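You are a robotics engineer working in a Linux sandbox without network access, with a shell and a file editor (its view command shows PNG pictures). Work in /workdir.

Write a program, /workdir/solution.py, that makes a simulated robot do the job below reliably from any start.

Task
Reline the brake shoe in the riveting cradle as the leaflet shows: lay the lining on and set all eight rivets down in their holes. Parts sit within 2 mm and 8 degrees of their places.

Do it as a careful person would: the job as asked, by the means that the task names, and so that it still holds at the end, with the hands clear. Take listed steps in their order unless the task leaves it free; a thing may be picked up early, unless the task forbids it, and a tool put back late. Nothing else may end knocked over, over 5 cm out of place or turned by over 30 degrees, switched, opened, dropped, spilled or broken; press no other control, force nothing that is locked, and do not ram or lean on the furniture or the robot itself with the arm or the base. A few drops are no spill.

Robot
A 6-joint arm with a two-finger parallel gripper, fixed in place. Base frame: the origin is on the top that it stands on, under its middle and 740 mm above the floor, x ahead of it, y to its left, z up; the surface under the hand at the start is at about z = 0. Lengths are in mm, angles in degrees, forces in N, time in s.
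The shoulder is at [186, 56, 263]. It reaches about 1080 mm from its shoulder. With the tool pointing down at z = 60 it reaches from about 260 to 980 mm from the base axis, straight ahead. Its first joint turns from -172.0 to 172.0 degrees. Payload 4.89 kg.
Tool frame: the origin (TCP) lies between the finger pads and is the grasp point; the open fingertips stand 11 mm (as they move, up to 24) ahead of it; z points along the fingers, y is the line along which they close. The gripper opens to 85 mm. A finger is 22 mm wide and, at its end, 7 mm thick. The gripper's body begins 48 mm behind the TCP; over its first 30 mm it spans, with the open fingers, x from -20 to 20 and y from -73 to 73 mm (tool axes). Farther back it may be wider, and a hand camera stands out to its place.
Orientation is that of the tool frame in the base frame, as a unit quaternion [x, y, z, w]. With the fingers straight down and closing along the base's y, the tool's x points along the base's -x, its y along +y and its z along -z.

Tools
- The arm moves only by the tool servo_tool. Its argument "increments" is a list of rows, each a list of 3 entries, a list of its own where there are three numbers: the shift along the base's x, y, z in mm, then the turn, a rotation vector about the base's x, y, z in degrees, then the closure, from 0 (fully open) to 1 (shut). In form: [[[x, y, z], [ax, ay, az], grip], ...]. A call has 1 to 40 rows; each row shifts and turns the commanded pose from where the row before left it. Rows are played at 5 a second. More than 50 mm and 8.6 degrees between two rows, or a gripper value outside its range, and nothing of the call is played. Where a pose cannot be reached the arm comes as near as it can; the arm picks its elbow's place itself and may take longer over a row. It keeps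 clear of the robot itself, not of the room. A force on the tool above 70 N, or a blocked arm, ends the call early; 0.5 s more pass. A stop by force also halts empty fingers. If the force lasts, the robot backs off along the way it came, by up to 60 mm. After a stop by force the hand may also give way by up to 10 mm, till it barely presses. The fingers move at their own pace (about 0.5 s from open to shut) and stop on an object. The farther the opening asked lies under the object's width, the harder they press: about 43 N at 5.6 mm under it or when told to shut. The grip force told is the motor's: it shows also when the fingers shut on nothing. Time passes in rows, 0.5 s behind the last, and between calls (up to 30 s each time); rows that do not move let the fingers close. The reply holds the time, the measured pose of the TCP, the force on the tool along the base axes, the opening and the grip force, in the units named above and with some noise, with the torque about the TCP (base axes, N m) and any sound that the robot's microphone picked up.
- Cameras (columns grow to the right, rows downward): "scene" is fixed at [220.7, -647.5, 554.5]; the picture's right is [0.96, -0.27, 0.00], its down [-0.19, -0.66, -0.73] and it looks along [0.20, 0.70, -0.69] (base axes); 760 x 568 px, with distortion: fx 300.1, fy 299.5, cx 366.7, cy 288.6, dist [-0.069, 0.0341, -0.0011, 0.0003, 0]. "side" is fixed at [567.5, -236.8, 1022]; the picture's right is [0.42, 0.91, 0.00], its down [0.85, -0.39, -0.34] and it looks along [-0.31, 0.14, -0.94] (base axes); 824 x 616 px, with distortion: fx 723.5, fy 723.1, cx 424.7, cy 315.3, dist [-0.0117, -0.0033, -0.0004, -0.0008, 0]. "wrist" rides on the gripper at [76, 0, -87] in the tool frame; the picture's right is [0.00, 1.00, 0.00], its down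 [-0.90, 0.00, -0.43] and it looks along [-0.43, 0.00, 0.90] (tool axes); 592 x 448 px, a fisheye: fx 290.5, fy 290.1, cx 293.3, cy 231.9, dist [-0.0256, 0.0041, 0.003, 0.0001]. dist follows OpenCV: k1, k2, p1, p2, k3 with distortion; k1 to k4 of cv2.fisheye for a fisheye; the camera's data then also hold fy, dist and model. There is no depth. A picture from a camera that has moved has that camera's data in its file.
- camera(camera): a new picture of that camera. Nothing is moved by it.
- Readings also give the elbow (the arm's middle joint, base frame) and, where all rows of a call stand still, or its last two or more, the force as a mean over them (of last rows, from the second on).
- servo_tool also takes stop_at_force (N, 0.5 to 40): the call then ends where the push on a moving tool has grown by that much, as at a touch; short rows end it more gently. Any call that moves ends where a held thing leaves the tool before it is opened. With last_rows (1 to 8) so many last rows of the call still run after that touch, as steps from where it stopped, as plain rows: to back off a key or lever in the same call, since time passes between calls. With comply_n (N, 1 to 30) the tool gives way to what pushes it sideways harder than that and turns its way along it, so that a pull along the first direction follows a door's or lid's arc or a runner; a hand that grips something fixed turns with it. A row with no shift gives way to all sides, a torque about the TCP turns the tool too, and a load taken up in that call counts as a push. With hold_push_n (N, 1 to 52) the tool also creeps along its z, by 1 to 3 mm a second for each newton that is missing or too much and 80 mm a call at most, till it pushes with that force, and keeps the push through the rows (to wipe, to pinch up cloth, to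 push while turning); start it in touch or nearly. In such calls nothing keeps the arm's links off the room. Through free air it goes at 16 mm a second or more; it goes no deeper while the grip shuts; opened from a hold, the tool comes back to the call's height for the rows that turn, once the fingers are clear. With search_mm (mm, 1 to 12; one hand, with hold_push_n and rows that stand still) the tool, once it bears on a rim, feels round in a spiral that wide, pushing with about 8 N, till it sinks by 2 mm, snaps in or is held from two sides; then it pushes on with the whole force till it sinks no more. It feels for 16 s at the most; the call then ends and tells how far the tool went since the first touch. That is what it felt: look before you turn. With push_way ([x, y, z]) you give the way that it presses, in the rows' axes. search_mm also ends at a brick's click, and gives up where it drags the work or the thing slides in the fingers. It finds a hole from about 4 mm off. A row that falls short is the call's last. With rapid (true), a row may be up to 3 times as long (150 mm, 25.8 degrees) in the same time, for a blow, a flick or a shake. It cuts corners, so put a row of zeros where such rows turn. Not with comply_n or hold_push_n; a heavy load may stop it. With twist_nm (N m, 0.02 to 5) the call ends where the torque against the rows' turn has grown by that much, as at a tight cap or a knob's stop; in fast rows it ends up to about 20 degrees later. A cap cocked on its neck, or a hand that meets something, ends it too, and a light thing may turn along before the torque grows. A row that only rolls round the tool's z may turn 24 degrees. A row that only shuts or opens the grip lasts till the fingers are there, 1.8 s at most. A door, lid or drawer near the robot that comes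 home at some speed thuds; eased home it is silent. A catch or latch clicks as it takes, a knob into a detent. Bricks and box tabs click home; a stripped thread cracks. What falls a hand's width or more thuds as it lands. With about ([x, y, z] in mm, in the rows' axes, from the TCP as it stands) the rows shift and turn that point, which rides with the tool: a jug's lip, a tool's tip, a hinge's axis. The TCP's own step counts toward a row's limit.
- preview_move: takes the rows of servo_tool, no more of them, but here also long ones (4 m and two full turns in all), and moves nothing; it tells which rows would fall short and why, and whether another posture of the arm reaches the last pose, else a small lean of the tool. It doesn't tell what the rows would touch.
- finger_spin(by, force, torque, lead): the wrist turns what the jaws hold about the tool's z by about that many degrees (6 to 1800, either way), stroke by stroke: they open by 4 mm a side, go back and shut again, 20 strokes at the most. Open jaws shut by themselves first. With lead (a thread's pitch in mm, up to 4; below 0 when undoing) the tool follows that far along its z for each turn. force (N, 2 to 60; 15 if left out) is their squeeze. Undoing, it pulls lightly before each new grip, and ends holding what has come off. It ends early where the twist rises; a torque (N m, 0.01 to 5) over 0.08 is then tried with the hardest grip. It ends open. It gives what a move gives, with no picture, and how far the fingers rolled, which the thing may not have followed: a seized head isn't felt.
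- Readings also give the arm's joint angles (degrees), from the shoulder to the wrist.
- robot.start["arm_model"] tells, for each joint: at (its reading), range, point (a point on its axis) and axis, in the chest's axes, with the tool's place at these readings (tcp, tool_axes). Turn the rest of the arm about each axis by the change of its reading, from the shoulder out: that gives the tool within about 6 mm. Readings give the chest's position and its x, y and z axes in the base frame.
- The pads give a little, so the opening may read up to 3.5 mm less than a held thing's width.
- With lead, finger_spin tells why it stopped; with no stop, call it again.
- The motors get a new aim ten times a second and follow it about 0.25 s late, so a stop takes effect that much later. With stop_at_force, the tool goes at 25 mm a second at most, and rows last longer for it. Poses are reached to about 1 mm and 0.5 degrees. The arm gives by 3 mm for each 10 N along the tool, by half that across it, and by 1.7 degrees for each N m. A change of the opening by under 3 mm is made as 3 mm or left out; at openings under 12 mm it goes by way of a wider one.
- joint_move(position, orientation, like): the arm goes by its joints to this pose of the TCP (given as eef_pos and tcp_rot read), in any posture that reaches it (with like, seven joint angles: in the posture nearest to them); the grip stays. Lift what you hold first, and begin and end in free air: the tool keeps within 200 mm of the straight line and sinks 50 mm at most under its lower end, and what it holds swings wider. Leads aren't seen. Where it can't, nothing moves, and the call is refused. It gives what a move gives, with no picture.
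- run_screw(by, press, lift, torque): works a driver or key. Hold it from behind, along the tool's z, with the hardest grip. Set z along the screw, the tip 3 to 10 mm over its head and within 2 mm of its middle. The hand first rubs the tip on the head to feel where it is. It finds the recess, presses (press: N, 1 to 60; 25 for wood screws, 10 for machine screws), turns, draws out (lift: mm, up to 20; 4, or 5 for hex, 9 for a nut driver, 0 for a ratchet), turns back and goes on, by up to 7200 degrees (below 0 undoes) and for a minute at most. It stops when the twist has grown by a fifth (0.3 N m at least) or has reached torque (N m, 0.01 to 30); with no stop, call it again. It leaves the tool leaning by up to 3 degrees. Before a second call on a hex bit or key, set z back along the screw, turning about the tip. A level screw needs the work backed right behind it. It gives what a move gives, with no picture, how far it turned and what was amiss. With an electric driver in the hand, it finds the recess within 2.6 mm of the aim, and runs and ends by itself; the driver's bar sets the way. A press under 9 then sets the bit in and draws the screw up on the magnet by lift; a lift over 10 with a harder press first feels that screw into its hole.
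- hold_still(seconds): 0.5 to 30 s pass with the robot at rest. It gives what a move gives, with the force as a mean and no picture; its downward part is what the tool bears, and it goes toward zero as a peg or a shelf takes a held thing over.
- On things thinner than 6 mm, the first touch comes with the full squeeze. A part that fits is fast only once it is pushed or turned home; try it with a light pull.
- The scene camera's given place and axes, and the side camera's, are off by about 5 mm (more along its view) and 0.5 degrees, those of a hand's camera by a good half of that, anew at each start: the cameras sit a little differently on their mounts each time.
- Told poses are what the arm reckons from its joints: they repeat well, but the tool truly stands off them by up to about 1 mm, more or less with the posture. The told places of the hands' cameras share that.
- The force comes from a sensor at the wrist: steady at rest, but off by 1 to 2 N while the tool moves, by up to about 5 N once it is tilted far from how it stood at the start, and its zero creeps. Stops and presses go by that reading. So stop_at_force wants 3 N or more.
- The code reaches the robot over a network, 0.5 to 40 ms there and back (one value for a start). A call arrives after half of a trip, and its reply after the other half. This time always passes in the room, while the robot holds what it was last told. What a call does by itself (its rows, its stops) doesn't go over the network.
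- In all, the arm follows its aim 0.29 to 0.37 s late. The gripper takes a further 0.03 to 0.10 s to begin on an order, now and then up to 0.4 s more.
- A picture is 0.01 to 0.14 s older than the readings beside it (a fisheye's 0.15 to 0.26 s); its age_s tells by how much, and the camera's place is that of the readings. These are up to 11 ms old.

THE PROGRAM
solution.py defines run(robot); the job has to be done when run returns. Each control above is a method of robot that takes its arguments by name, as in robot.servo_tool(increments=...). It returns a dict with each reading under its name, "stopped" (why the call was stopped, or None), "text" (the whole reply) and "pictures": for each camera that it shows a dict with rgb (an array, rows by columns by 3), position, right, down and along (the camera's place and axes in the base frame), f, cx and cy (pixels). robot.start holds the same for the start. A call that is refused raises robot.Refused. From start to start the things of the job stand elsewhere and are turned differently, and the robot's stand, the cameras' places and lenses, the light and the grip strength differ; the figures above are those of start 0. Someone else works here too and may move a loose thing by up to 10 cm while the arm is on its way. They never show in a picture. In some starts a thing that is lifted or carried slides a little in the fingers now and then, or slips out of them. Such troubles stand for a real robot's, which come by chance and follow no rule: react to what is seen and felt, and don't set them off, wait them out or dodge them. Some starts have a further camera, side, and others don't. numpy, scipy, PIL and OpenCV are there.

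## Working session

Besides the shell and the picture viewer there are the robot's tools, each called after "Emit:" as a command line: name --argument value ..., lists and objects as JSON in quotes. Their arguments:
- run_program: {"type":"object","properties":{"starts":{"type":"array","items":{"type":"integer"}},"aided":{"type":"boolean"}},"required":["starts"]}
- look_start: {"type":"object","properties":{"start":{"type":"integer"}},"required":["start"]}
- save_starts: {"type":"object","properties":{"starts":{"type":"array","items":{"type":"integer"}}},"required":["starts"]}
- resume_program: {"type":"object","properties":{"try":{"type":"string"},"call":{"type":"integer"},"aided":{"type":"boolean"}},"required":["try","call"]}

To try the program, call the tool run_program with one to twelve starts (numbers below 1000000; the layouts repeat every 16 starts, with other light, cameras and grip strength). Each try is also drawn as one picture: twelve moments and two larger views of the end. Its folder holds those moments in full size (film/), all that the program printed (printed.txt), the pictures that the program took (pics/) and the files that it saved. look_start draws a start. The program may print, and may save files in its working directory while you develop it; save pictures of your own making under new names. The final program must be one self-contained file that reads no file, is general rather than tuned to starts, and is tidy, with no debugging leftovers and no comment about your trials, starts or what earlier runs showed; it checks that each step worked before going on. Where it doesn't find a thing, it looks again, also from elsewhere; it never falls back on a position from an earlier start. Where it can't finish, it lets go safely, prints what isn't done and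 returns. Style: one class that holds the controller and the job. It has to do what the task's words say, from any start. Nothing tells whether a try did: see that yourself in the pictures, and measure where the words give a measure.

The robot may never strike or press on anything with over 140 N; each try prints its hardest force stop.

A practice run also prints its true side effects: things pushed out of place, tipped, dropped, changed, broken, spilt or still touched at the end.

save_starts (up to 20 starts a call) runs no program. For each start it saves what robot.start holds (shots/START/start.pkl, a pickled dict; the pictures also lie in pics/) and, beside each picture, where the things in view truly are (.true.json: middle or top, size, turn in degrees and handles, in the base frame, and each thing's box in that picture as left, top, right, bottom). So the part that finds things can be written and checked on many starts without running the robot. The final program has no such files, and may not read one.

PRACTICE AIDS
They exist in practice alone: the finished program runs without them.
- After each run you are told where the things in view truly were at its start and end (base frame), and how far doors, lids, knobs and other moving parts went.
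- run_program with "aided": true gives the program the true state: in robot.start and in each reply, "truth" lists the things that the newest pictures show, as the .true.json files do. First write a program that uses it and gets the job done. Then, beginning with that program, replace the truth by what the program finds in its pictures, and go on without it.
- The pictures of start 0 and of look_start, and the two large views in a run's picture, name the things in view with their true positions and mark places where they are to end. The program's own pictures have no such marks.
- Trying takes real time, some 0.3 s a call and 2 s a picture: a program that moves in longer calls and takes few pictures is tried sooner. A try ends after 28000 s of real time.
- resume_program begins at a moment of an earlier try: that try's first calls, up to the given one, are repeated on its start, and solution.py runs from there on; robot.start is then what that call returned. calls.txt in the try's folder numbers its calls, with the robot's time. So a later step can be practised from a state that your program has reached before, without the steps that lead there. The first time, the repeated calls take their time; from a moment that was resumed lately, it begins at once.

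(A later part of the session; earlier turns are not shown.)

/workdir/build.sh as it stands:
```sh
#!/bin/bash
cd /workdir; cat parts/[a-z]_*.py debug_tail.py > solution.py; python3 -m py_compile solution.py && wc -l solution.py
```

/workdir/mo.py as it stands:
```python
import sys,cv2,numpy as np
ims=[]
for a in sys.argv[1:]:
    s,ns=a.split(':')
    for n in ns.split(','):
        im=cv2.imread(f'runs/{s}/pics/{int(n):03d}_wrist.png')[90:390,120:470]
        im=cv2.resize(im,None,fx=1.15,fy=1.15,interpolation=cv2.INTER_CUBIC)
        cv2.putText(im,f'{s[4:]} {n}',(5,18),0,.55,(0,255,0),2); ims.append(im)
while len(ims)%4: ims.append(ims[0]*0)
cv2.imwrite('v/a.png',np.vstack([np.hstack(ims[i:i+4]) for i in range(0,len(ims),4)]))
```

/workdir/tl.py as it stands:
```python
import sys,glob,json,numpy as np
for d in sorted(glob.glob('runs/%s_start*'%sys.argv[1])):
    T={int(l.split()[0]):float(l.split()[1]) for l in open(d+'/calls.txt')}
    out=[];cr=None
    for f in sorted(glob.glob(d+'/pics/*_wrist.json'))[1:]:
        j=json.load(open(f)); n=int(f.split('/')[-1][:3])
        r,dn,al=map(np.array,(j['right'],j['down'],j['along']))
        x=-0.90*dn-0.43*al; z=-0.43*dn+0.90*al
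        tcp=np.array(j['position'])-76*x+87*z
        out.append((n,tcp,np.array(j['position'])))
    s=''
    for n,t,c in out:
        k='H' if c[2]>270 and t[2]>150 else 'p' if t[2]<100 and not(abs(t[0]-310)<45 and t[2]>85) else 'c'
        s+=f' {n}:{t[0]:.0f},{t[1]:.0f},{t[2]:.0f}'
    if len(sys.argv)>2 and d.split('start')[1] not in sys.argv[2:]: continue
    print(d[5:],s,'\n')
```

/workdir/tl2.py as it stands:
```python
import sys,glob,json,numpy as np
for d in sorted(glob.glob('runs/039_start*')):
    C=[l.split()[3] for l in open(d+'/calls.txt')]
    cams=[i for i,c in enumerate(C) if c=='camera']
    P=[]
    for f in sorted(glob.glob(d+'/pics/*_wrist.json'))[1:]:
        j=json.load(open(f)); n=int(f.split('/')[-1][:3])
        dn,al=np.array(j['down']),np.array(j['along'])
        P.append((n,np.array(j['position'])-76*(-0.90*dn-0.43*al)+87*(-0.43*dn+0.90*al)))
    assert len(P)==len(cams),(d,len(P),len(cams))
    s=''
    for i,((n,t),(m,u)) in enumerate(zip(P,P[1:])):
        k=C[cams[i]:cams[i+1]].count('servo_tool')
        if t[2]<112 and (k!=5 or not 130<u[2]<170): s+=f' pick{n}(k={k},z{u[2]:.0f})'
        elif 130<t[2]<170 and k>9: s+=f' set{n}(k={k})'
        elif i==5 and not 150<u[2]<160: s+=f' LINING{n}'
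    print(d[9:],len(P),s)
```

View /workdir/runs/046_start111/film.png

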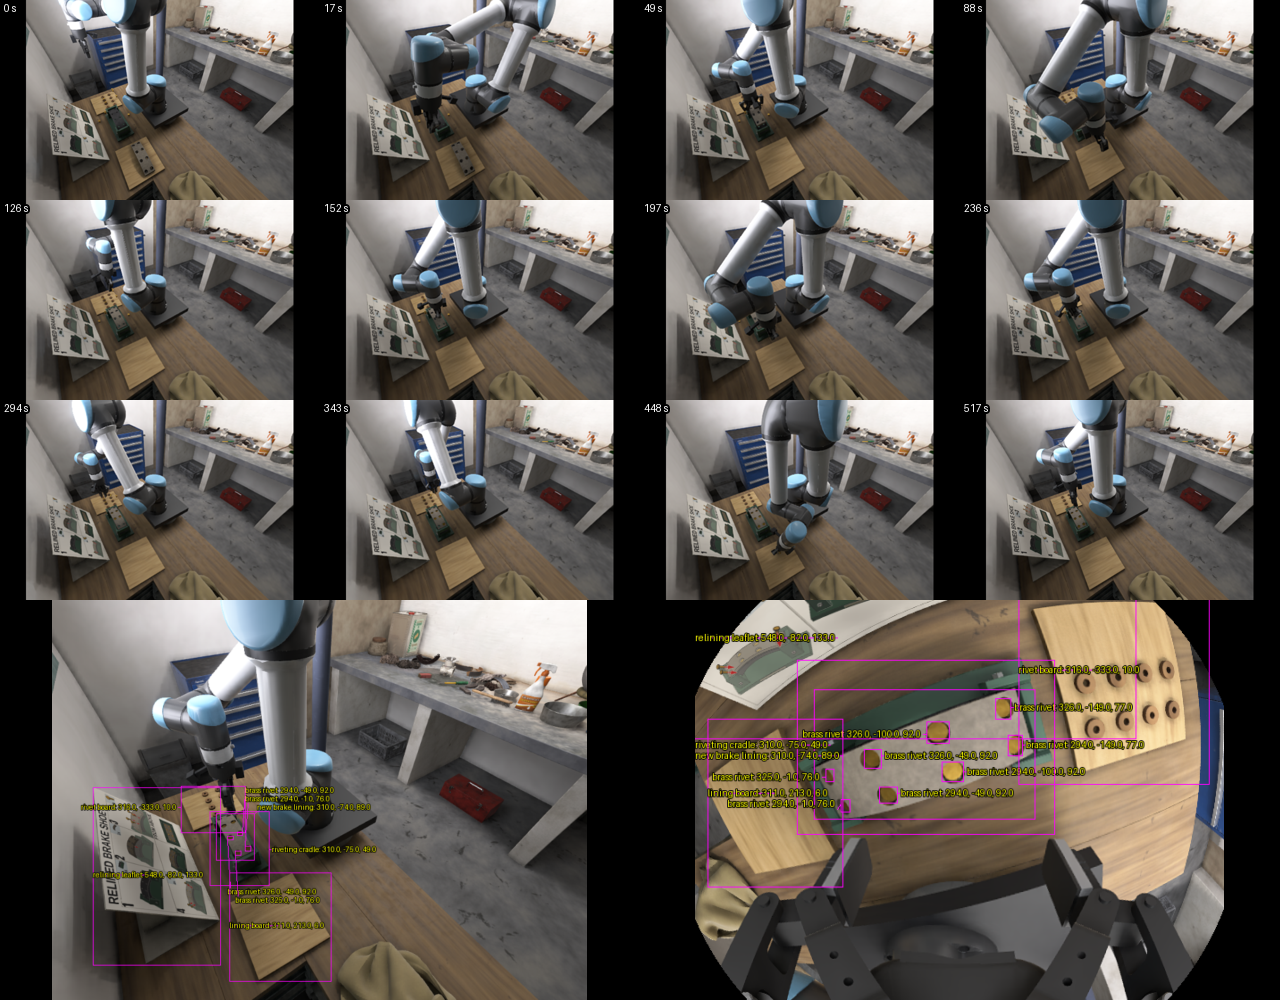

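```bash
cd /workdir && sed -i "s#'runs/039_start\*'#'runs/%s_start*'%sys.argv[1]#" tl2.py && python3 tl2.py 046; python3 tl.py 046 105 108 111 112
```

```text
start104 51  pick169(k=6,z130) pick190(k=1,z130) pick239(k=6,z138) set248(k=12)
start105 75  set196(k=18) pick232(k=1,z83) set270(k=16)
start106 45 
start107 50  pick120(k=6,z125) set233(k=17)
start108 66  pick82(k=6,z125) set133(k=16) pick190(k=5,z83) pick198(k=1,z84) pick201(k=5,z125) set276(k=17) pick314(k=5,z125)
start109 42 
start110 42  set130(k=16) set160(k=10)
start111 58  set91(k=19) set206(k=14) pick261(k=1,z124) pick274(k=5,z83) set308(k=10)
start112 60  pick140(k=6,z119) pick152(k=1,z119) pick176(k=5,z81) pick184(k=1,z81) pick187(k=5,z119) set228(k=19)
start113 42 
start114 54  pick207(k=6,z128) pick226(k=5,z79) pick233(k=1,z78) pick237(k=1,z79) pick240(k=5,z129)
start115 55  pick169(k=7,z134) set206(k=17)
046_start105  4:399,-0,380 8:382,-342,331 11:382,-72,330 15:382,178,331 19:364,-74,205 26:289,203,139 36:308,-74,155 46:311,-91,203 49:276,-100,203 53:298,217,205 60:393,77,205 63:299,-43,205 66:394,-163,204 70:299,-273,205 73:394,-373,204 76:299,-474,205 82:213,-198,95 91:294,-37,158 97:293,-37,162 100:215,-84,95 109:324,-38,160 114:324,-39,165 118:399,-331,107 126:293,-107,158 132:291,-108,161 135:283,-124,183 141:364,-323,254 145:364,-72,254 148:363,177,254 151:296,-103,202 155:294,-128,202 158:282,-147,195 161:289,-305,127 165:288,-331,127 168:338,-318,119 171:313,-318,107 179:325,-108,158 185:325,-112,162 188:196,-389,82 196:293,10,135 218:364,-324,256 221:364,-74,255 224:363,176,256 228:296,9,137 232:294,154,83 235:293,196,83 243:328,137,142 246:304,227,121 249:276,228,121 252:294,4,203 255:292,-20,203 259:307,31,196 262:286,207,96 270:305,15,134 288:306,17,138 291:279,79,190 299:293,34,141 302:378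,-255,108 309:325,32,137 315:324,33,138 320:319,-363,108 328:293,-176,136 333:292,-179,138 336:295,-409,107 344:325,-177,137 349:323,-179,139 352:335,-146,179 355:364,-323,255 358:364,-73,255 361:364,177,255 364:328,-156,203 368:326,-180,203 371:340,-130,195 374:311,-91,203 377:276,-99,203 

046_start108  4:399,0,380 8:382,-343,331 11:382,-73,331 15:382,177,331 19:366,-74,203 26:293,183,139 36:308,-75,156 46:311,-92,200 49:275,-98,200 53:302,216,202 60:397,76,202 63:302,-43,201 66:397,-164,202 70:301,-274,202 73:396,-374,202 76:301,-473,201 82:197,-475,95 92:218,-460,125 96:223,-475,118 99:173,-464,125 103:179,-343,96 111:293,-40,160 122:294,-40,162 125:264,-278,108 133:324,-42,159 152:323,-41,163 156:196,-277,95 164:292,-112,159 169:291,-111,164 173:351,-326,108 180:323,-112,160 186:323,-112,162 190:220,-399,84 198:291,130,83 201:288,131,84 208:270,154,125 212:291,165,125 215:305,116,118 218:287,146,96 226:291,10,139 231:292,10,141 234:426,-298,108 242:322,29,137 247:325,31,140 253:388,-349,108 260:290,-180,137 266:292,-181,141 269:350,-371,108 276:322,-180,138 297:366,-323,252 300:366,-73,253 303:366,177,252 306:324,-179,136 309:329,-184,136 314:302,146,91 321:318,124,125 324:326,105,117 330:315,153,124 333:363,-120,200 336:348,-167,199 339:299,-155,193 342:300,139,107 350:325,-183,137 355:326,-183,140 358:289,-76,199 361:274,-99,199 

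046_start111  5:398,-1,380 8:374,-346,331 12:374,-77,331 15:374,174,330 19:359,-75,202 26:290,215,137 36:308,-73,155 46:312,-89,198 49:282,-104,198 53:294,213,199 60:389,73,200 63:294,-48,199 66:388,-168,199 70:293,-277,199 73:388,-377,199 76:293,-477,199 82:216,-466,92 91:295,-44,155 115:358,-324,252 118:359,-74,252 122:359,176,252 128:292,-40,158 134:293,-39,162 137:292,-48,200 140:328,15,200 143:311,-2,200 147:220,-109,95 155:326,-38,158 160:328,-37,160 163:414,-165,94 171:294,-110,157 177:296,-109,162 180:354,-223,95 188:325,-109,157 195:326,-108,163 199:319,-312,108 206:294,30,137 223:292,32,138 226:220,-340,107 234:326,30,135 239:325,33,138 245:317,-359,106 252:293,-181,134 258:293,-182,137 261:217,-426,106 264:248,-463,124 267:237,-408,124 270:180,-455,116 274:252,-364,91 281:285,171,83 289:299,240,137 292:325,201,116 295:303,142,116 301:287,171,95 308:325,-159,137 320:327,-160,139 323:295,-71,200 326:282,-101,201 

046_start112  4:399,-0,379 8:382,-342,331 11:382,-72,331 15:382,177,331 19:366,-72,196 26:285,212,138 36:308,-75,156 46:313,-93,195 49:277,-101,195 53:300,217,198 60:395,78,198 63:301,-42,198 66:396,-161,197 70:302,-271,197 73:397,-372,197 76:303,-472,198 82:252,-377,108 91:294,-38,159 99:295,-37,162 103:231,-27,96 111:324,-39,161 119:325,-39,164 123:394,-189,95 131:292,-110,159 136:292,-111,162 140:280,-230,107 149:316,-263,119 152:254,-227,111 155:304,-215,119 158:347,-305,107 166:324,-110,159 172:323,-110,163 176:264,-261,94 184:279,156,81 187:280,158,81 194:254,182,119 198:277,191,119 201:290,144,112 204:275,174,95 212:292,10,138 217:294,13,141 221:166,-302,95 228:323,29,135 251:366,-321,247 254:365,-71,247 257:364,178,247 260:324,30,137 264:327,27,140 269:328,30,144 272:337,53,194 275:300,19,193 278:335,-18,186 281:346,-350,107 289:293,-178,136 294:295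,-181,140 297:425,-420,107 305:323,-178,137 310:324,-180,140 313:312,-93,194 316:275,-101,194 
```

```bash
cd /workdir && python3 tl2.py 039; python3 mo.py 046_start111:91,128,134,261 046_start105:126,132,135,151 046_start105:344,349,352,364 046_start108:276,306,309,314 046_start112:228,260,264,269
```

```text
start100 64  pick187(k=6,z128) pick205(k=4,z128) set241(k=10) pick259(k=4,z127) pick275(k=5,z81) pick282(k=1,z81) pick285(k=5,z128)
start101 46 
start102 42 
start103 70  pick81(k=6,z126) pick176(k=4,z126) pick192(k=6,z139) pick247(k=4,z126) pick263(k=4,z126) pick279(k=4,z126) pick295(k=5,z82) pick302(k=5,z126) set327(k=12)
start92 42 
start93 42  set91(k=16)
start94 42 
start95 42  set90(k=14)
start96 52  pick173(k=6,z125) pick193(k=5,z80) pick201(k=1,z79) pick204(k=5,z125) set229(k=14)
start97 68  LINING25 pick163(k=6,z202) pick215(k=6,z127) pick235(k=6,z126) pick254(k=5,z79) pick262(k=5,z126)
start98 53  pick99(k=6,z122) pick171(k=5,z80) pick179(k=1,z80) pick182(k=1,z80) pick185(k=5,z122)
start99 55  set90(k=10) pick167(k=4,z121) pick181(k=1,z108) pick235(k=5,z82) pick243(k=5,z121) set273(k=14)
```

View /workdir/v/a.png

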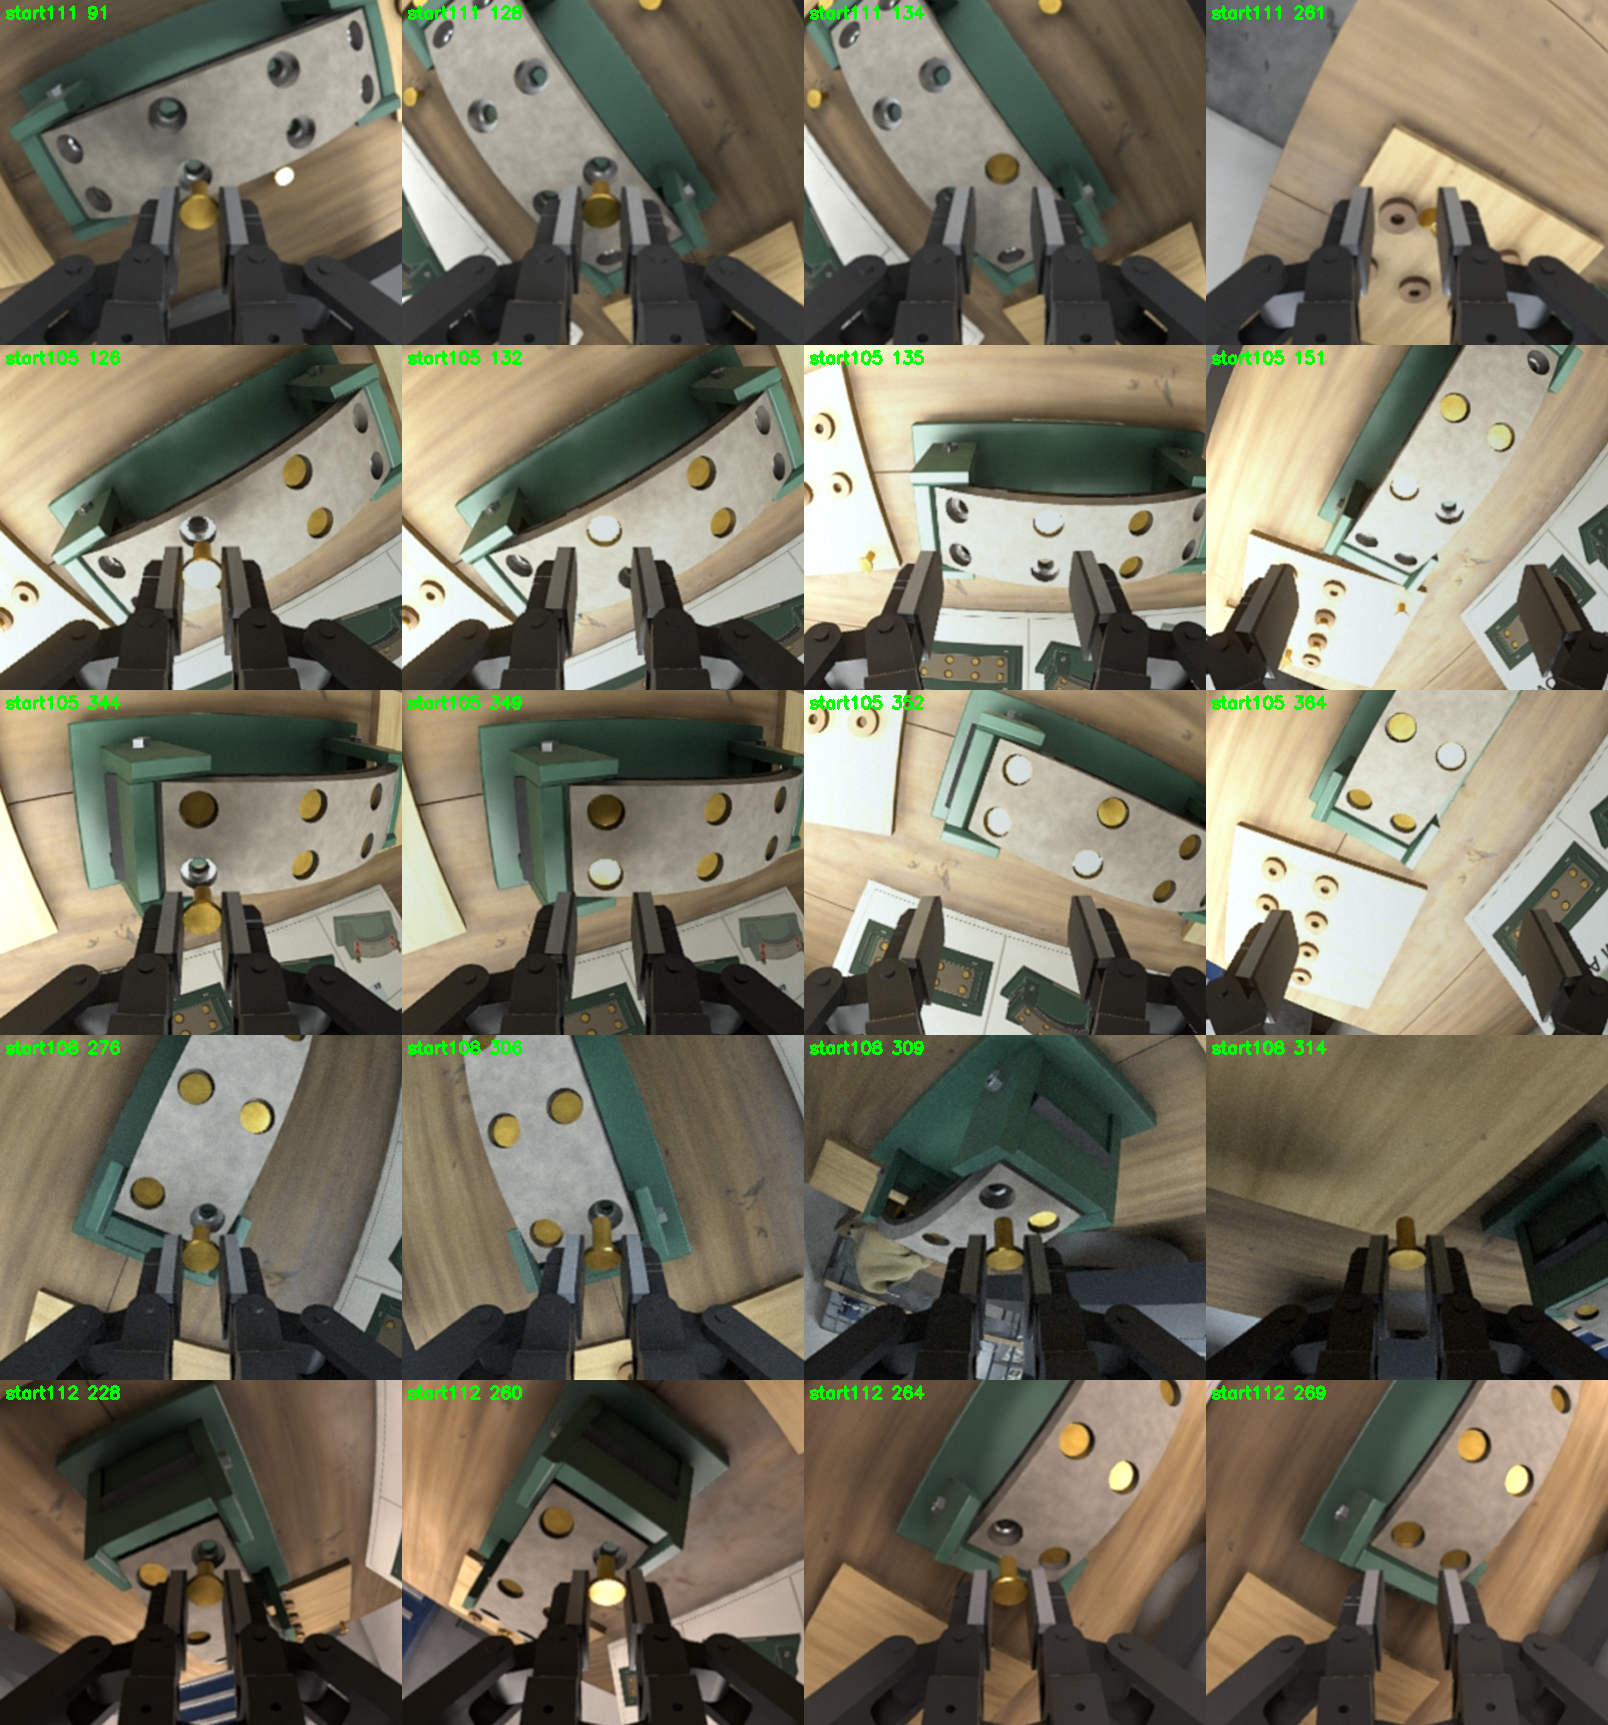

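```bash
cd /workdir && ./build.sh && cat debug_tail.py | head -60; cat rep.sh; cat summ.py
```

```text
1997 solution.py


import pickle as _pickle, time as _time, traceback as _tb
_LOG=open('notes.txt','w'); _REP=open('replies.txt','w'); _VIEWS=[]; _ME=[]; _N=[0]
def _f(x):
    if isinstance(x,np.ndarray): return '['+' '.join('%.1f'%v for v in x.ravel())+']'
    if isinstance(x,(float,np.floating)): return '%.2f'%x
    if isinstance(x,(list,tuple)): return '('+' '.join(_f(v) for v in x)+')'
    return str(x)
def note(*a):
    print('%.0fs c%d #%d'%(_ME[0].reading['time_s'],_N[0],len(_VIEWS)-1),*map(_f,a),file=_LOG,flush=True)
class _Spy:
    def __init__(self,robot): self._r=robot; self.start=robot.start; self.Refused=robot.Refused
    def __getattr__(self,name):
        fn=getattr(self._r,name)
        def call(**k):
            _N[0]+=1
            try: r=fn(**k)
            except self._r.Refused as e:
                print('c%d'%_N[0],name,'REFUSED',e,file=_REP,flush=True); raise
            rows=k.get('increments',[])
            print('c%d'%_N[0],name,len(rows),_f(np.sum([x[0] for x in rows],0)) if rows else '',{a:b for a,b in k.items() if a!='increments'},'|',r['text'].replace('\n',' ; ')[:900],file=_REP,flush=True)
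            if name=='camera':
                picture=r['pictures']['wrist']; me=_ME[0]
                _VIEWS.append((picture,camera_pose(picture)@inverse(me.told_mount),me.reading['opening'],me.reading['time_s'],r.get('truth')))
            return r
        return call
_play=Reliner.play
def _play2(self,*a,**k):
    try: return _play(self,*a,**k)
    finally:
        if self.reading['stopped']: note('stopped:',self.reading['stopped'][:70],'| open',self.reading['opening'],'at',self.reading['eef_pos'])
Reliner.play=_play2
_tinit=Trouble.__init__
def _tinit2(self,*a): _tinit(self,*a); note('TROUBLE',*a)
Trouble.__init__=_tinit2
def run(robot):
    me=Reliner(_Spy(robot)); _ME.append(me)
    try: me.run()
    except Exception: note(_tb.format_exc()); print(_tb.format_exc()[-600:])
    finally:
        note('cpu',_time.process_time())
        _pickle.dump((_VIEWS,me.mount,me.cradle,me.lining,me.leaflet,me.boards),open('views.pkl','wb'))
def note_truth(view,expected,seen):
    T=_VIEWS[-1][4]
    if T:
        t=min([t for t in T if t['name'].endswith('rivet')],key=lambda t:np.linalg.norm(np.array(t['centre'])-view.hand[:3,3]))
        c=carry(inverse(view.hand),t['centre']); note('   true slide',c-carry(expected,(0,0,-10.5)),'err',carry(seen,(0,0,-10.5))-c)
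#!/bin/bash
# rep.sh RUN regex
grep "^c\($2\) " runs/$1/replies.txt | sed 's/joint angles.*chest axes: \[\[[^]]*\], \[[^]]*\], \[[^]]*\]\]//; s/tcp_rot[^;]*;//; s/moment[^;]*;//; s/mean force[^;]*;//; s/grip_force[^;]*;//; s/time_s[^;]*;//' | cut -c1-${3:-300}
import sys,glob,re
for d in sorted(glob.glob('/workdir/runs/%03d_*'%int(sys.argv[1])),key=lambda d:int(d.split('start')[1])):
    L=open(d+'/notes.txt').read().split('\n'); out=[]; pushes=[]
    for l in L:
        m=re.match(r'(\d+)s c(\d+) #(-?\d+) (.*)',l)
        if not m: continue
        t,c,v,s=m.groups(); w=s.split()
        if w[0]=='push': out.append(('' if w[1]=='0' else ',')+'%.1f'%float(w[3]))
        elif w[0]=='set': out.append(f' s{w[1]}d{float(w[3]):.0f}:')
        elif w[0]=='in': out.append(' L:')
        elif w[0]=='held' and (float(w[1])<.35 or max(abs(float(x)) for x in re.search(r'\[(.*?)\]',s)[1].split())>1.5): out.append(f' [#{v} held {w[1]} '+''.join(re.findall(r'\[.*?\]',s)[:2])+']')
        elif w[0]=='TROUBLE': out.append(f' <c{c}#{v} {" ".join(w[1:])[:42]}>')
        elif w[0]=='press': out.append(f' PRESS{float(w[3]):.1f}')
        elif w[0]=='aside': out.append(' ASIDE')
        elif w[0]=='seat' and w[1]=='again': out.append(f' again#{v}:{w[3]}')
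        elif w[0]=='flip': out.append(' f')
        elif w[0]=='way': out.append('r')
        elif w[0]=='lining' and w[1]=='off' and not any('off' in o for o in out): out.append(' off'+re.search(r'\[.*?\]',s)[0])
        elif w[0]=='Traceback': out.append(' CRASH')
        elif w[0]=='cpu': out.append(f' | {t}s cpu{float(w[1]):.0f}')
    print(d.split('_')[-1],''.join(out)[:int(sys.argv[2]) if len(sys.argv)>2 else 900])
```

Emit:
run_program --starts '[105,107,108,111,112,115]' --aided true

```text
start 105: the program ran to its end; ended at 495 s after 301 calls; force stops 0; side effects: none; picture: runs/047_start105/film.png
truly, at the start (base frame, mm): new brake lining middle [291.0, 202.0, 32.0], turned -90.0 degrees; brass rivet middle [205.0, -391.0, 6.0], turned 109.0 degrees; brass rivet middle [379.0, -256.0, 22.0], turned 47.0 degrees; brass rivet middle [296.0, -412.0, 22.0], turned 161.0 degrees; brass rivet middle [313.0, -319.0, 22.0], turned -81.0 degrees; brass rivet middle [215.0, -199.0, 10.0], turned 29.0 degrees; brass rivet middle [321.0, -364.0, 22.0], turned -81.0 degrees; brass rivet middle [211.0, -89.0, 10.0], turned -59.0 degrees; brass rivet middle [402.0, -333.0, 22.0], turned -132.0 degrees; relining leaflet middle [556.0, -38.0, 133.0], turned -93.0 degrees; riveting cradle middle [310.0, -75.0, 49.0], turned -90.0 degrees; rivet board middle [312.0, -343.0, 10.0], turned -81.0 degrees
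truly, at the end (base frame, mm): new brake lining middle [309.0, -75.0, 89.0], turned -90.0 degrees; brass rivet middle [294.0, -149.0, 76.0], turned -126.0 degrees; brass rivet middle [325.0, -101.0, 92.0], turned 34.0 degrees; brass rivet middle [325.0, -1.0, 76.0], turned -127.0 degrees; brass rivet middle [325.0, -149.0, 76.0], turned -78.0 degrees; brass rivet middle [294.0, -50.0, 92.0], turned 35.0 degrees; brass rivet middle [294.0, -1.0, 76.0], turned -31.0 degrees; brass rivet middle [325.0, -50.0, 92.0], turned -11.0 degrees; brass rivet middle [294.0, -101.0, 92.0], turned -146.0 degrees; riveting cradle middle [310.0, -75.0, 49.0], turned -90.0 degrees; relining leaflet middle [556.0, -38.0, 133.0], turned -93.0 degrees; rivet board middle [312.0, -342.0, 10.0], turned -81.0 degrees; lining board middle [311.0, 202.0, 6.0], turned -90.0 degrees

start 107: the program ran to its end; ended at 329 s after 201 calls; force stops 0; side effects: none; picture: runs/047_start107/film.png
truly, at the start (base frame, mm): new brake lining middle [53.0, 356.0, 32.0], turned -45.0 degrees; brass rivet middle [195.0, 109.0, 10.0], turned 122.0 degrees; brass rivet middle [576.0, -66.0, 10.0], turned 143.0 degrees; brass rivet middle [532.0, -102.0, 22.0], turned -16.0 degrees; brass rivet middle [474.0, 15.0, 22.0], turned -41.0 degrees; brass rivet middle [433.0, -72.0, 22.0], turned -133.0 degrees; brass rivet middle [508.0, -16.0, 22.0], turned -41.0 degrees; brass rivet middle [460.0, -124.0, 10.0], turned -52.0 degrees; brass rivet middle [505.0, 111.0, 22.0], turned -52.0 degrees; relining leaflet middle [435.0, 384.0, 133.0], turned -45.0 degrees; lining board middle [67.0, 371.0, 6.0], turned -45.0 degrees
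truly, at the end (base frame, mm): new brake lining middle [272.0, 166.0, 89.0], turned -45.0 degrees; brass rivet middle [265.0, 196.0, 92.0], turned -163.0 degrees; brass rivet middle [335.0, 125.0, 77.0], turned 149.0 degrees; brass rivet middle [243.0, 173.0, 92.0], turned -11.0 degrees; brass rivet middle [301.0, 160.0, 92.0], turned -34.0 degrees; brass rivet middle [208.0, 207.0, 76.0], turned -33.0 degrees; brass rivet middle [231.0, 229.0, 76.0], turned 54.0 degrees; brass rivet middle [313.0, 103.0, 77.0], turned -9.0 degrees; brass rivet middle [279.0, 137.0, 92.0], turned -79.0 degrees; riveting cradle middle [272.0, 166.0, 49.0], turned -45.0 degrees; relining leaflet middle [435.0, 384.0, 133.0], turned -45.0 degrees; rivet board middle [488.0, -4.0, 10.0], turned -41.0 degrees; lining board middle [67.0, 370.0, 6.0], turned -45.0 degrees

start 108: the program ran to its end; ended at 397 s after 250 calls; force stops 0; side effects: none; picture: runs/047_start108/film.png
truly, at the start (base frame, mm): new brake lining middle [295.0, 185.0, 32.0], turned -90.0 degrees; brass rivet middle [179.0, -344.0, 10.0], turned 88.0 degrees; brass rivet middle [391.0, -350.0, 22.0], turned 92.0 degrees; brass rivet middle [198.0, -278.0, 10.0], turned -95.0 degrees; brass rivet middle [353.0, -326.0, 22.0], turned -89.0 degrees; brass rivet middle [197.0, -477.0, 10.0], turned -113.0 degrees; brass rivet middle [354.0, -372.0, 22.0], turned -89.0 degrees; brass rivet middle [265.0, -277.0, 22.0], turned -92.0 degrees; brass rivet middle [429.0, -300.0, 22.0], turned -13.0 degrees; relining leaflet middle [582.0, -84.0, 133.0], turned -90.0 degrees; lining board middle [315.0, 185.0, 6.0], turned -90.0 degrees; riveting cradle middle [310.0, -75.0, 49.0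], turned -90.0 degrees
truly, at the end (base frame, mm): new brake lining middle [309.0, -75.0, 89.0], turned -90.0 degrees; brass rivet middle [325.0, -1.0, 76.0], turned 149.0 degrees; brass rivet middle [294.0, -149.0, 76.0], turned -170.0 degrees; brass rivet middle [294.0, -101.0, 92.0], turned -101.0 degrees; brass rivet middle [325.0, -101.0, 92.0], turned -85.0 degrees; brass rivet middle [294.0, -49.0, 92.0], turned -165.0 degrees; brass rivet middle [325.0, -149.0, 76.0], turned -153.0 degrees; brass rivet middle [325.0, -49.0, 92.0], turned -99.0 degrees; brass rivet middle [294.0, -1.0, 76.0], turned 53.0 degrees; riveting cradle middle [310.0, -75.0, 49.0], turned -90.0 degrees; relining leaflet middle [582.0, -84.0, 133.0], turned -90.0 degrees; rivet board middle [348.0, -349.0, 10.0], turned -89.0 degrees; lining board middle [315.0, 185.0, 6.0], turned -90.0 degrees

start 111: the program ran to its end; ended at 438 s after 262 calls; force stops 0; side effects: none; picture: runs/047_start111/film.png
truly, at the start (base frame, mm): new brake lining middle [291.0, 215.0, 32.0], turned -94.0 degrees; brass rivet middle [219.0, -109.0, 10.0], turned 0.0 degrees; brass rivet middle [416.0, -166.0, 10.0], turned -67.0 degrees; brass rivet middle [221.0, -339.0, 22.0], turned 175.0 degrees; brass rivet middle [320.0, -312.0, 22.0], turned -90.0 degrees; brass rivet middle [220.0, -425.0, 22.0], turned 171.0 degrees; brass rivet middle [320.0, -358.0, 22.0], turned -90.0 degrees; brass rivet middle [217.0, -462.0, 10.0], turned 46.0 degrees; brass rivet middle [356.0, -224.0, 10.0], turned 10.0 degrees; rivet board middle [315.0, -335.0, 10.0], turned -90.0 degrees
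truly, at the end (base frame, mm): new brake lining middle [309.0, -74.0, 89.0], turned -90.0 degrees; brass rivet middle [326.0, -49.0, 92.0], turned 78.0 degrees; brass rivet middle [294.0, -100.0, 92.0], turned -104.0 degrees; brass rivet middle [294.0, -49.0, 92.0], turned 168.0 degrees; brass rivet middle [326.0, -149.0, 77.0], turned 170.0 degrees; brass rivet middle [294.0, -1.0, 76.0], turned 76.0 degrees; brass rivet middle [326.0, -1.0, 76.0], turned -44.0 degrees; brass rivet middle [294.0, -149.0, 77.0], turned 53.0 degrees; brass rivet middle [325.0, -100.0, 92.0], turned -19.0 degrees; riveting cradle middle [310.0, -75.0, 49.0], turned -90.0 degrees; relining leaflet middle [548.0, -82.0, 133.0], turned -89.0 degrees; rivet board middle [315.0, -335.0, 10.0], turned -90.0 degrees; lining board middle [311.0, 213.0, 6.0], turned -94.0 degrees

start 112: the program ran to its end; ended at 335 s after 214 calls; force stops 0; side effects: none; picture: runs/047_start112/film.png
truly, at the start (base frame, mm): new brake lining middle [286.0, 213.0, 32.0], turned -98.0 degrees; brass rivet middle [225.0, -30.0, 10.0], turned -107.0 degrees; brass rivet middle [396.0, -188.0, 10.0], turned 53.0 degrees; brass rivet middle [281.0, -229.0, 22.0], turned -98.0 degrees; brass rivet middle [348.0, -305.0, 22.0], turned -90.0 degrees; brass rivet middle [167.0, -301.0, 10.0], turned -59.0 degrees; brass rivet middle [348.0, -351.0, 22.0], turned -90.0 degrees; brass rivet middle [252.0, -377.0, 22.0], turned -80.0 degrees; brass rivet middle [427.0, -420.0, 22.0], turned 135.0 degrees; relining leaflet middle [571.0, -56.0, 133.0], turned -92.0 degrees; riveting cradle middle [310.0, -75.0, 49.0], turned -90.0 degrees; rivet board middle [343.0, -328.0,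 10.0], turned -90.0 degrees
truly, at the end (base frame, mm): new brake lining middle [310.0, -75.0, 89.0], turned -90.0 degrees; brass rivet middle [326.0, -50.0, 92.0], turned -34.0 degrees; brass rivet middle [294.0, -101.0, 92.0], turned 37.0 degrees; brass rivet middle [326.0, -100.0, 92.0], turned -99.0 degrees; brass rivet middle [326.0, -1.0, 77.0], turned -77.0 degrees; brass rivet middle [294.0, -50.0, 92.0], turned -56.0 degrees; brass rivet middle [295.0, -149.0, 76.0], turned -52.0 degrees; brass rivet middle [294.0, -1.0, 77.0], turned 120.0 degrees; brass rivet middle [326.0, -149.0, 76.0], turned 147.0 degrees; riveting cradle middle [310.0, -75.0, 49.0], turned -90.0 degrees; rivet board middle [343.0, -328.0, 10.0], turned -90.0 degrees; relining leaflet middle [571.0, -56.0, 133.0], turned -92.0 degrees; lining board middle [306.0, 210.0, 6.0], turned -98.0 degrees

start 115: the program ran to its end; ended at 435 s after 262 calls; force stops 0; side effects: none; picture: runs/047_start115/film.png
truly, at the start (base frame, mm): new brake lining middle [293.0, 307.0, 32.0], turned -98.0 degrees; brass rivet middle [256.0, -127.0, 6.0], turned 170.0 degrees; brass rivet middle [392.0, 155.0, 10.0], turned -168.0 degrees; brass rivet middle [224.0, -53.0, 10.0], turned 32.0 degrees; brass rivet middle [332.0, -218.0, 22.0], turned -90.0 degrees; brass rivet middle [168.0, -317.0, 10.0], turned 104.0 degrees; brass rivet middle [332.0, -264.0, 22.0], turned -90.0 degrees; brass rivet middle [252.0, -345.0, 10.0], turned -135.0 degrees; brass rivet middle [409.0, -174.0, 22.0], turned 101.0 degrees; relining leaflet middle [552.0, 62.0, 133.0], turned -89.0 degrees; lining board middle [313.0, 304.0, 6.0], turned -98.0 degrees
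truly, at the end (base frame, mm): new brake lining middle [310.0, 25.0, 89.0], turned -90.0 degrees; brass rivet middle [294.0, 99.0, 76.0], turned -162.0 degrees; brass rivet middle [294.0, -1.0, 92.0], turned 122.0 degrees; brass rivet middle [326.0, 51.0, 92.0], turned -28.0 degrees; brass rivet middle [326.0, 99.0, 76.0], turned -31.0 degrees; brass rivet middle [325.0, -49.0, 76.0], turned 9.0 degrees; brass rivet middle [294.0, -49.0, 76.0], turned -90.0 degrees; brass rivet middle [294.0, 51.0, 92.0], turned -58.0 degrees; brass rivet middle [325.0, -1.0, 92.0], turned 101.0 degrees; riveting cradle middle [310.0, 25.0, 49.0], turned -90.0 degrees; relining leaflet middle [552.0, 62.0, 133.0], turned -89.0 degrees; rivet board middle [327.0, -241.0, 10.0], turned -90.0 degrees; lining board middle [313.0, 304.0, 6.0], turned -98.0 degrees
```

```bash
cd /workdir && python3 summ.py 47 1300; grep -h -B4 -A1 "push 1 left" runs/047_*/notes.txt | grep -v "^--" | cut -c1-200 | head -70
```

```text
start105  f L:5.6,0.1 off[-1.6 0.4 0.3 -0.1 0.1 0.1] f f s0d16:4.4,0.1 s1d15:3.4,1.1 <c106#22 the part is not between the fingers> f s2d16:5.7,1.3 s3d16:0.7 f <c151#31 the arm fell short of its aim> f s4d16:0.2 s5d16:7.3,-0.0 s6d15:-0.4 f s7d17:0.8 | 495s cpu67
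start107  f L:-0.2 off[-0.3 -0.1 0.2 -0.1 -0.2 0.1] f f s0d16:-0.1r s1d15:-0.2 s2d16:0.3 s3d16:0.8 s4d16:4.0,-0.0 s5d16:0.6 PRESS0.7 s6d16:-0.4 s7d16:-0.3 | 329s cpu25
start108  f L:0.3 off[1.0 -0.1 0.5 -0.3 0.3 0.1] f f s0d16:4.2,3.6,3.7,6.4,7.6,7.5,6.5 <c89#17 a rivet does not go into its hole> f f s0d16:3.7,5.8,7.2,5.2,0.1 s1d16:7.2,-0.3 s2d16:-0.1 s3d16:0.4 s4d16:3.2,1.1 s5d16:0.3 f s6d16:7.0,0.5 s7d15:0.7 | 397s cpu27
start111  f L:5.4,0.0 off[-1.2 -0.3 0.1 -0.3 -0.0 -0.1] f f <c74#16 a part slipped out of the fingers> s0d16:0.5 s1d16:0.9 s2d16:5.8,0.5 s3d16:-0.3 ASIDE <c162#34 a rivet had to be put down again> s4d15:5.3,1.3 <c191#41 a rivet is not as it was seen> s5d16:0.8 f s6d16: <c229#49 a part slipped out of the fingers> s7d16:7.8,0.6 | 438s cpu64
start112  f L:5.4,-0.6 off[-0.7 -0.1 -0.4 -0.0 0.1 0.0] f f <c72#16 the part is not between the fingers> s0d16:0.3 s1d15:0.3 s2d16:-0.0 s3d16:0.8 f s4d15:6.0,-0.3 s5d16:0.6 s6d16:1.2 s7d16:3.6,0.6 | 335s cpu26
start115  f L:0.1 off[0.7 0.8 -0.1 -0.2 0.2 0.0] f f s0d17:0.8 s1d15:-0.3 s2d16:3.9,7.0,6.6,0.1 s3d16:0.6 f s4d15:-0.0 s5d16:0.3 s6d16:7.4,1.2 <c205#43 the part is not between the fingers> ASIDE <c232#49 a rivet had to be put down again> s7d15:-0.8 | 435s cpu51
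48s c29 #6 in hand [-0.7 -0.1 0.1] [-0.5 0.7 -0.1]
52s c31 #6 stopped: stopped in row 9: the force on the tool changed by as much as was aske | open 55.90 at (308.40 -72.80 125.00)
52s c31 #6 push 0 left 5.62
55s c32 #6 stopped: stopped in row 3: it sank and bears again, or is held from two sides;  | open 55.90 at (309.00 -72.40 119.50)
55s c32 #6 push 1 left 0.12
64s c40 #8 lining 0.91 [308.5 -72.9 108.6]
129s c75 #17    true slide [2.3 0.8 -0.1] err [-1.0 -0.6 0.9]
129s c75 #17 set 0 depth 16.00 lining [-0.3 -0.5 -0.2]
132s c77 #17 stopped: stopped in row 6: the force on the tool changed by as much as was aske | open 16.00 at (292.50 -41.80 135.90)
132s c77 #17 push 0 left 4.40
135s c79 #17 push 1 left 0.14
138s c82 #18 seat 0 seated (0.57 1.00 1.00 0.00)
156s c92 #20    true slide [-0.9 -1.4 0.7] err [1.1 1.4 -0.6]
156s c92 #20 set 1 depth 15.00 lining [-0.6 -1.0 0.2]
160s c94 #20 stopped: stopped in row 6: the force on the tool changed by as much as was aske | open 16.00 at (323.90 -43.20 136.20)
160s c94 #20 push 0 left 3.36
162s c96 #20 push 1 left 1.06
166s c99 #21 seat 1 seated (0.40 1.00 1.00 0.00)
216s c128 #27    true slide [0.2 0.8 0.0] err [-0.0 -1.0 -0.5]
216s c128 #27 set 2 depth 16.00 lining [-0.3 -0.4 -0.4]
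219s c130 #27 stopped: stopped in row 6: the force on the tool changed by as much as was aske | open 16.00 at (295.10 -104.60 135.80)
219s c130 #27 push 0 left 5.68
222s c132 #27 push 1 left 1.29
226s c135 #28 seat 2 seated (0.65 1.00 1.00 0.00)
311s c178 #36    true slide [-0.2 -1.0 0.7] err [0.7 1.0 -0.4]
311s c178 #36 set 5 depth 16.00 lining [-0.8 -1.0 -0.1]
314s c180 #36 stopped: stopped in row 6: the force on the tool changed by as much as was aske | open 16.00 at (323.50 20.30 118.10)
314s c180 #36 push 0 left 7.26
317s c182 #36 push 1 left -0.04
321s c185 #37 seat 5 seated (0.57 1.00 1.00 0.00)
226s c135 #29    true slide [-0.5 0.5 0.4] err [0.3 -0.5 -0.6]
226s c135 #29 set 4 depth 16.00 lining [-0.4 0.8 -0.8]
229s c137 #29 stopped: stopped in row 7: the force on the tool changed by as much as was aske | open 16.00 at (195.20 221.10 115.00)
229s c137 #29 push 0 left 3.96
232s c139 #29 push 1 left -0.03
236s c142 #30 seat 4 seated (0.55 1.00 1.00 0.00)
123s c74 #17 set 0 depth 16.00 lining [-0.7 -0.2 -0.2]
126s c76 #17 stopped: stopped in row 7: the force on the tool changed by as much as was aske | open 16.10 at (292.60 -42.60 135.80)
126s c76 #17 push 0 left 4.21
129s c78 #17 stopped: stopped in row 4: the force on the tool changed by as much as was aske | open 15.70 at (293.10 -44.20 135.40)
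129s c78 #17 push 1 left 3.57
132s c80 #17 stopped: stopped in row 4: the force on the tool changed by as much as was aske | open 15.70 at (292.60 -43.40 135.40)
179s c106 #21 set 0 depth 16.25 lining [-1.2 -0.1 -0.0]
182s c108 #21 stopped: stopped in row 7: the force on the tool changed by as much as was aske | open 15.70 at (291.90 -40.90 134.80)
182s c108 #21 push 0 left 3.72
185s c110 #21 stopped: stopped in row 3: the force on the tool changed by as much as was aske | open 15.70 at (292.70 -41.30 137.00)
185s c110 #21 push 1 left 5.84
187s c112 #21 stopped: stopped in row 4: the force on the tool changed by as much as was aske | open 15.70 at (295.00 -41.90 138.50)
225s c138 #27    true slide [2.1 0.2 0.7] err [-1.3 -0.2 -0.3]
225s c138 #27 set 1 depth 16.00 lining [-0.0 -0.1 -0.4]
228s c140 #27 stopped: stopped in row 6: the force on the tool changed by as much as was aske | open 16.10 at (325.10 -42.50 138.30)
228s c140 #27 push 0 left 7.15
232s c142 #27 push 1 left -0.27
235s c145 #28 seat 1 seated (0.57 1.00 1.00 0.00)
295s c185 #36    true slide [-0.3 -1.7 -0.2] err [0.4 1.8 0.2]
295s c185 #36 set 4 depth 16.00 lining [-0.6 0.4 -0.3]
298s c187 #36 stopped: stopped in row 7: the force on the tool changed by as much as was aske | open 15.70 at (293.40 16.70 115.30)
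298s c187 #36 push 0 left 3.25
301s c189 #36 push 1 left 1.11
304s c192 #37 seat 4 seated (0.55 1.00 1.00 0.00)
358s c219 #42    true slide [0.2 -0.2 0.3] err [0.1 0.4 -0.1]
358s c219 #42 set 6 depth 16.00 lining [0.6 0.2 -0.3]
362s c221 #42 stopped: stopped in row 6: the force on the tool changed by as much as was aske | open 16.10 at (294.70 -170.50 117.40)
362s c221 #42 push 0 left 6.99
365s c223 #42 push 1 left 0.54
368s c226 #43 seat 6 seated (0.54 1.00 1.00 0.00)
49s c29 #6 in hand [0.4 -0.0 -0.7] [-0.1 0.7 -0.0]
53s c31 #6 stopped: stopped in row 9: the force on the tool changed by as much as was aske | open 56.00 at (308.90 -74.40 124.00)
53s c31 #6 push 0 left 5.42
56s c32 #6 stopped: stopped in row 3: it sank and bears again, or is held from two sides;  | open 56.00 at (309.10 -74.30 118.60)
```

```bash
cd /workdir && cat > t29.py <<'E'
import glob,re,collections
for r in sorted({d.split('/')[1][:3] for d in glob.glob('runs/0[234]*')}):
    C=collections.Counter(); lefts=[]
    for f in glob.glob(f'runs/{r}_*/notes.txt'):
        cur=None
        for l in list(open(f))+['0s c0 #0 set']:
            w=l.split()[3:]
            if not w: continue
            if w[0] in('set',):
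                if cur: 
                    ok=cur[-1]<1.8+.2*(len(cur)-1); C[len(cur)-1 if ok else 'x']+=1
                cur=[]
            elif w[0]=='push' and cur is not None: cur.append(float(w[3]))
    if C: print(r,sum(C.values()),sorted(C.items(),key=lambda x:str(x[0])))
E
python3 t29.py; diff <(cat parts_v8/o_job.py) parts/o_job.py | head -150
```

```text
022 99 [(0, 84), (1, 3), (2, 5), (4, 1), (5, 1), (6, 1), (7, 1), ('x', 3)]
025 72 [(0, 57), (1, 7), (2, 3), (4, 3), (8, 1), ('x', 1)]
026 77 [(0, 61), (1, 5), (3, 1), (4, 3), (5, 2), (6, 1), (8, 1), ('x', 3)]
027 103 [(0, 81), (1, 2), (2, 3), (3, 1), (4, 2), (6, 3), (7, 3), (8, 1), ('x', 7)]
028 98 [(0, 79), (1, 4), (2, 5), (3, 1), (4, 5), (5, 1), (6, 1), ('x', 2)]
029 64 [(0, 49), (1, 4), (2, 3), (4, 3), (6, 2), (7, 1), ('x', 2)]
030 91 [(0, 73), (1, 8), (2, 3), (3, 1), (4, 4), (5, 1), ('x', 1)]
031 1 [(1, 1)]
033 1 [(1, 1)]
034 1 [(0, 1)]
035 1 [(0, 1)]
038 100 [(0, 86), (1, 5), (2, 3), (4, 1), (6, 1), ('x', 4)]
040 67 [(0, 56), (1, 1), (2, 1), (3, 2), (4, 1), (5, 1), ('x', 5)]
041 67 [(0, 48), (1, 6), (2, 4), (3, 2), (4, 1), (5, 1), (6, 1), ('x', 4)]
042 2 [('x', 2)]
043 1 [(0, 1)]
044 33 [(0, 25), (1, 4), (2, 2), ('x', 2)]
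045 1 [(0, 1)]
047 48 [(0, 31), (1, 14), (3, 1), (4, 1), ('x', 1)]
6c6,7
<         self.line(grasp @ shift(z=-run_up))
---
>         self.line(grasp @ shift(z=-run_up), rest=3)
>         unloaded = self.load()
15c16,23
<         self.line(shift(*way * 35) @ self.aim, 8)
---
>         gripping = self.aim
>         self.line(shift(*way * 35) @ gripping, 8, rest=3)
>         note("load", self.load() - unloaded)
>         if self.held.is_rivet() and self.load() - unloaded > 2.2:
>             self.upset = True
>             self.line(gripping, 4, stop_at_force=12)
>             self.let_go(opening, -grasp[:3, 2])
>             raise Trouble("the fingers have caught more than the part")
212a221,227
>     def drawbacks(self, grasps, rivet):
>         """What it costs that the pads may catch something else, or the camera miss the rivet."""
>         gap = np.array([(x, y, fingertip(16) - 2, 0) for x in (-12.5, 0, 12.5) for y in (-4, 4)])
>         eyes = (grasps @ shift(z=-LOOK_BACK) @ self.mount)[:, :3, 3]
>         return (10 * np.maximum(-self.room(grasps, gap), 0)
>                 + 12 * hidden(rivet[:3, 3], eyes, self.screens()))
> 
227c242
<             costs.append(picking + setting[:, None])
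---
>             costs.append(picking + self.drawbacks(turned, rivet) + setting[:, None])
239c254,255
<         grasps, openings, costs = grasps[these], openings[these], costs[these]
---
>         grasps, openings = grasps[these], openings[these]
>         costs = costs[these] + self.drawbacks(grasps, rivet)
259a276,288
>     def last_look(self, rivet):
>         """The pose of the rivet before the fingers, made finer unless the cradle hides it."""
>         view = self.look()
>         if hidden(rivet.pose[:3, 3], view.camera[:3, 3], view.screens):
>             note("blind")
>             return rivet.pose
>         pose = settle_rivet([view], rivet.pose)
>         match, move = rivet_match([view], pose[None], "shine")[0], difference(rivet.pose, pose)[0]
>         note("match", match, move)
>         if match < (0.3 if rivet.misses > 1 else 0.5) or np.linalg.norm(move) > 4:
>             raise Trouble("a rivet is not as it was seen")
>         return pose
> 
271,275c300,301
<         choice = self.travel(np.stack([grasps @ shift(z=-55), grasps], 1), costs)
<         view = self.look()
<         pose = settle_rivet([view], rivet.pose)
<         match, moved = rivet_match([view], pose[None], "shine")[0], difference(rivet.pose, pose)
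<         note("pick", rivet.pose[:3, 3], "match", match, *moved, "cost", self.cost, "lean", lean_of(grasps[choice]),
---
>         choice = self.travel(np.stack([grasps @ shift(z=-LOOK_BACK), grasps], 1), costs)
>         note("pick", rivet.pose[:3, 3], "cost", self.cost, "lean", lean_of(grasps[choice]),
277,279c303,304
<         self.doubts.append(pose[:3, 3])
<         if match < (0.3 if rivet.misses > 1 else 0.5) or np.linalg.norm(moved[0]) > 4:
<             raise Trouble("a rivet is not as it was seen")
---
>         self.doubts.append(rivet.pose[:3, 3])
>         pose = self.last_look(rivet)
312a338
>         self.upset = True
352a379
>             self.upset = True
357a385,386
>         if self.upset:
>             self.take_stock()
```

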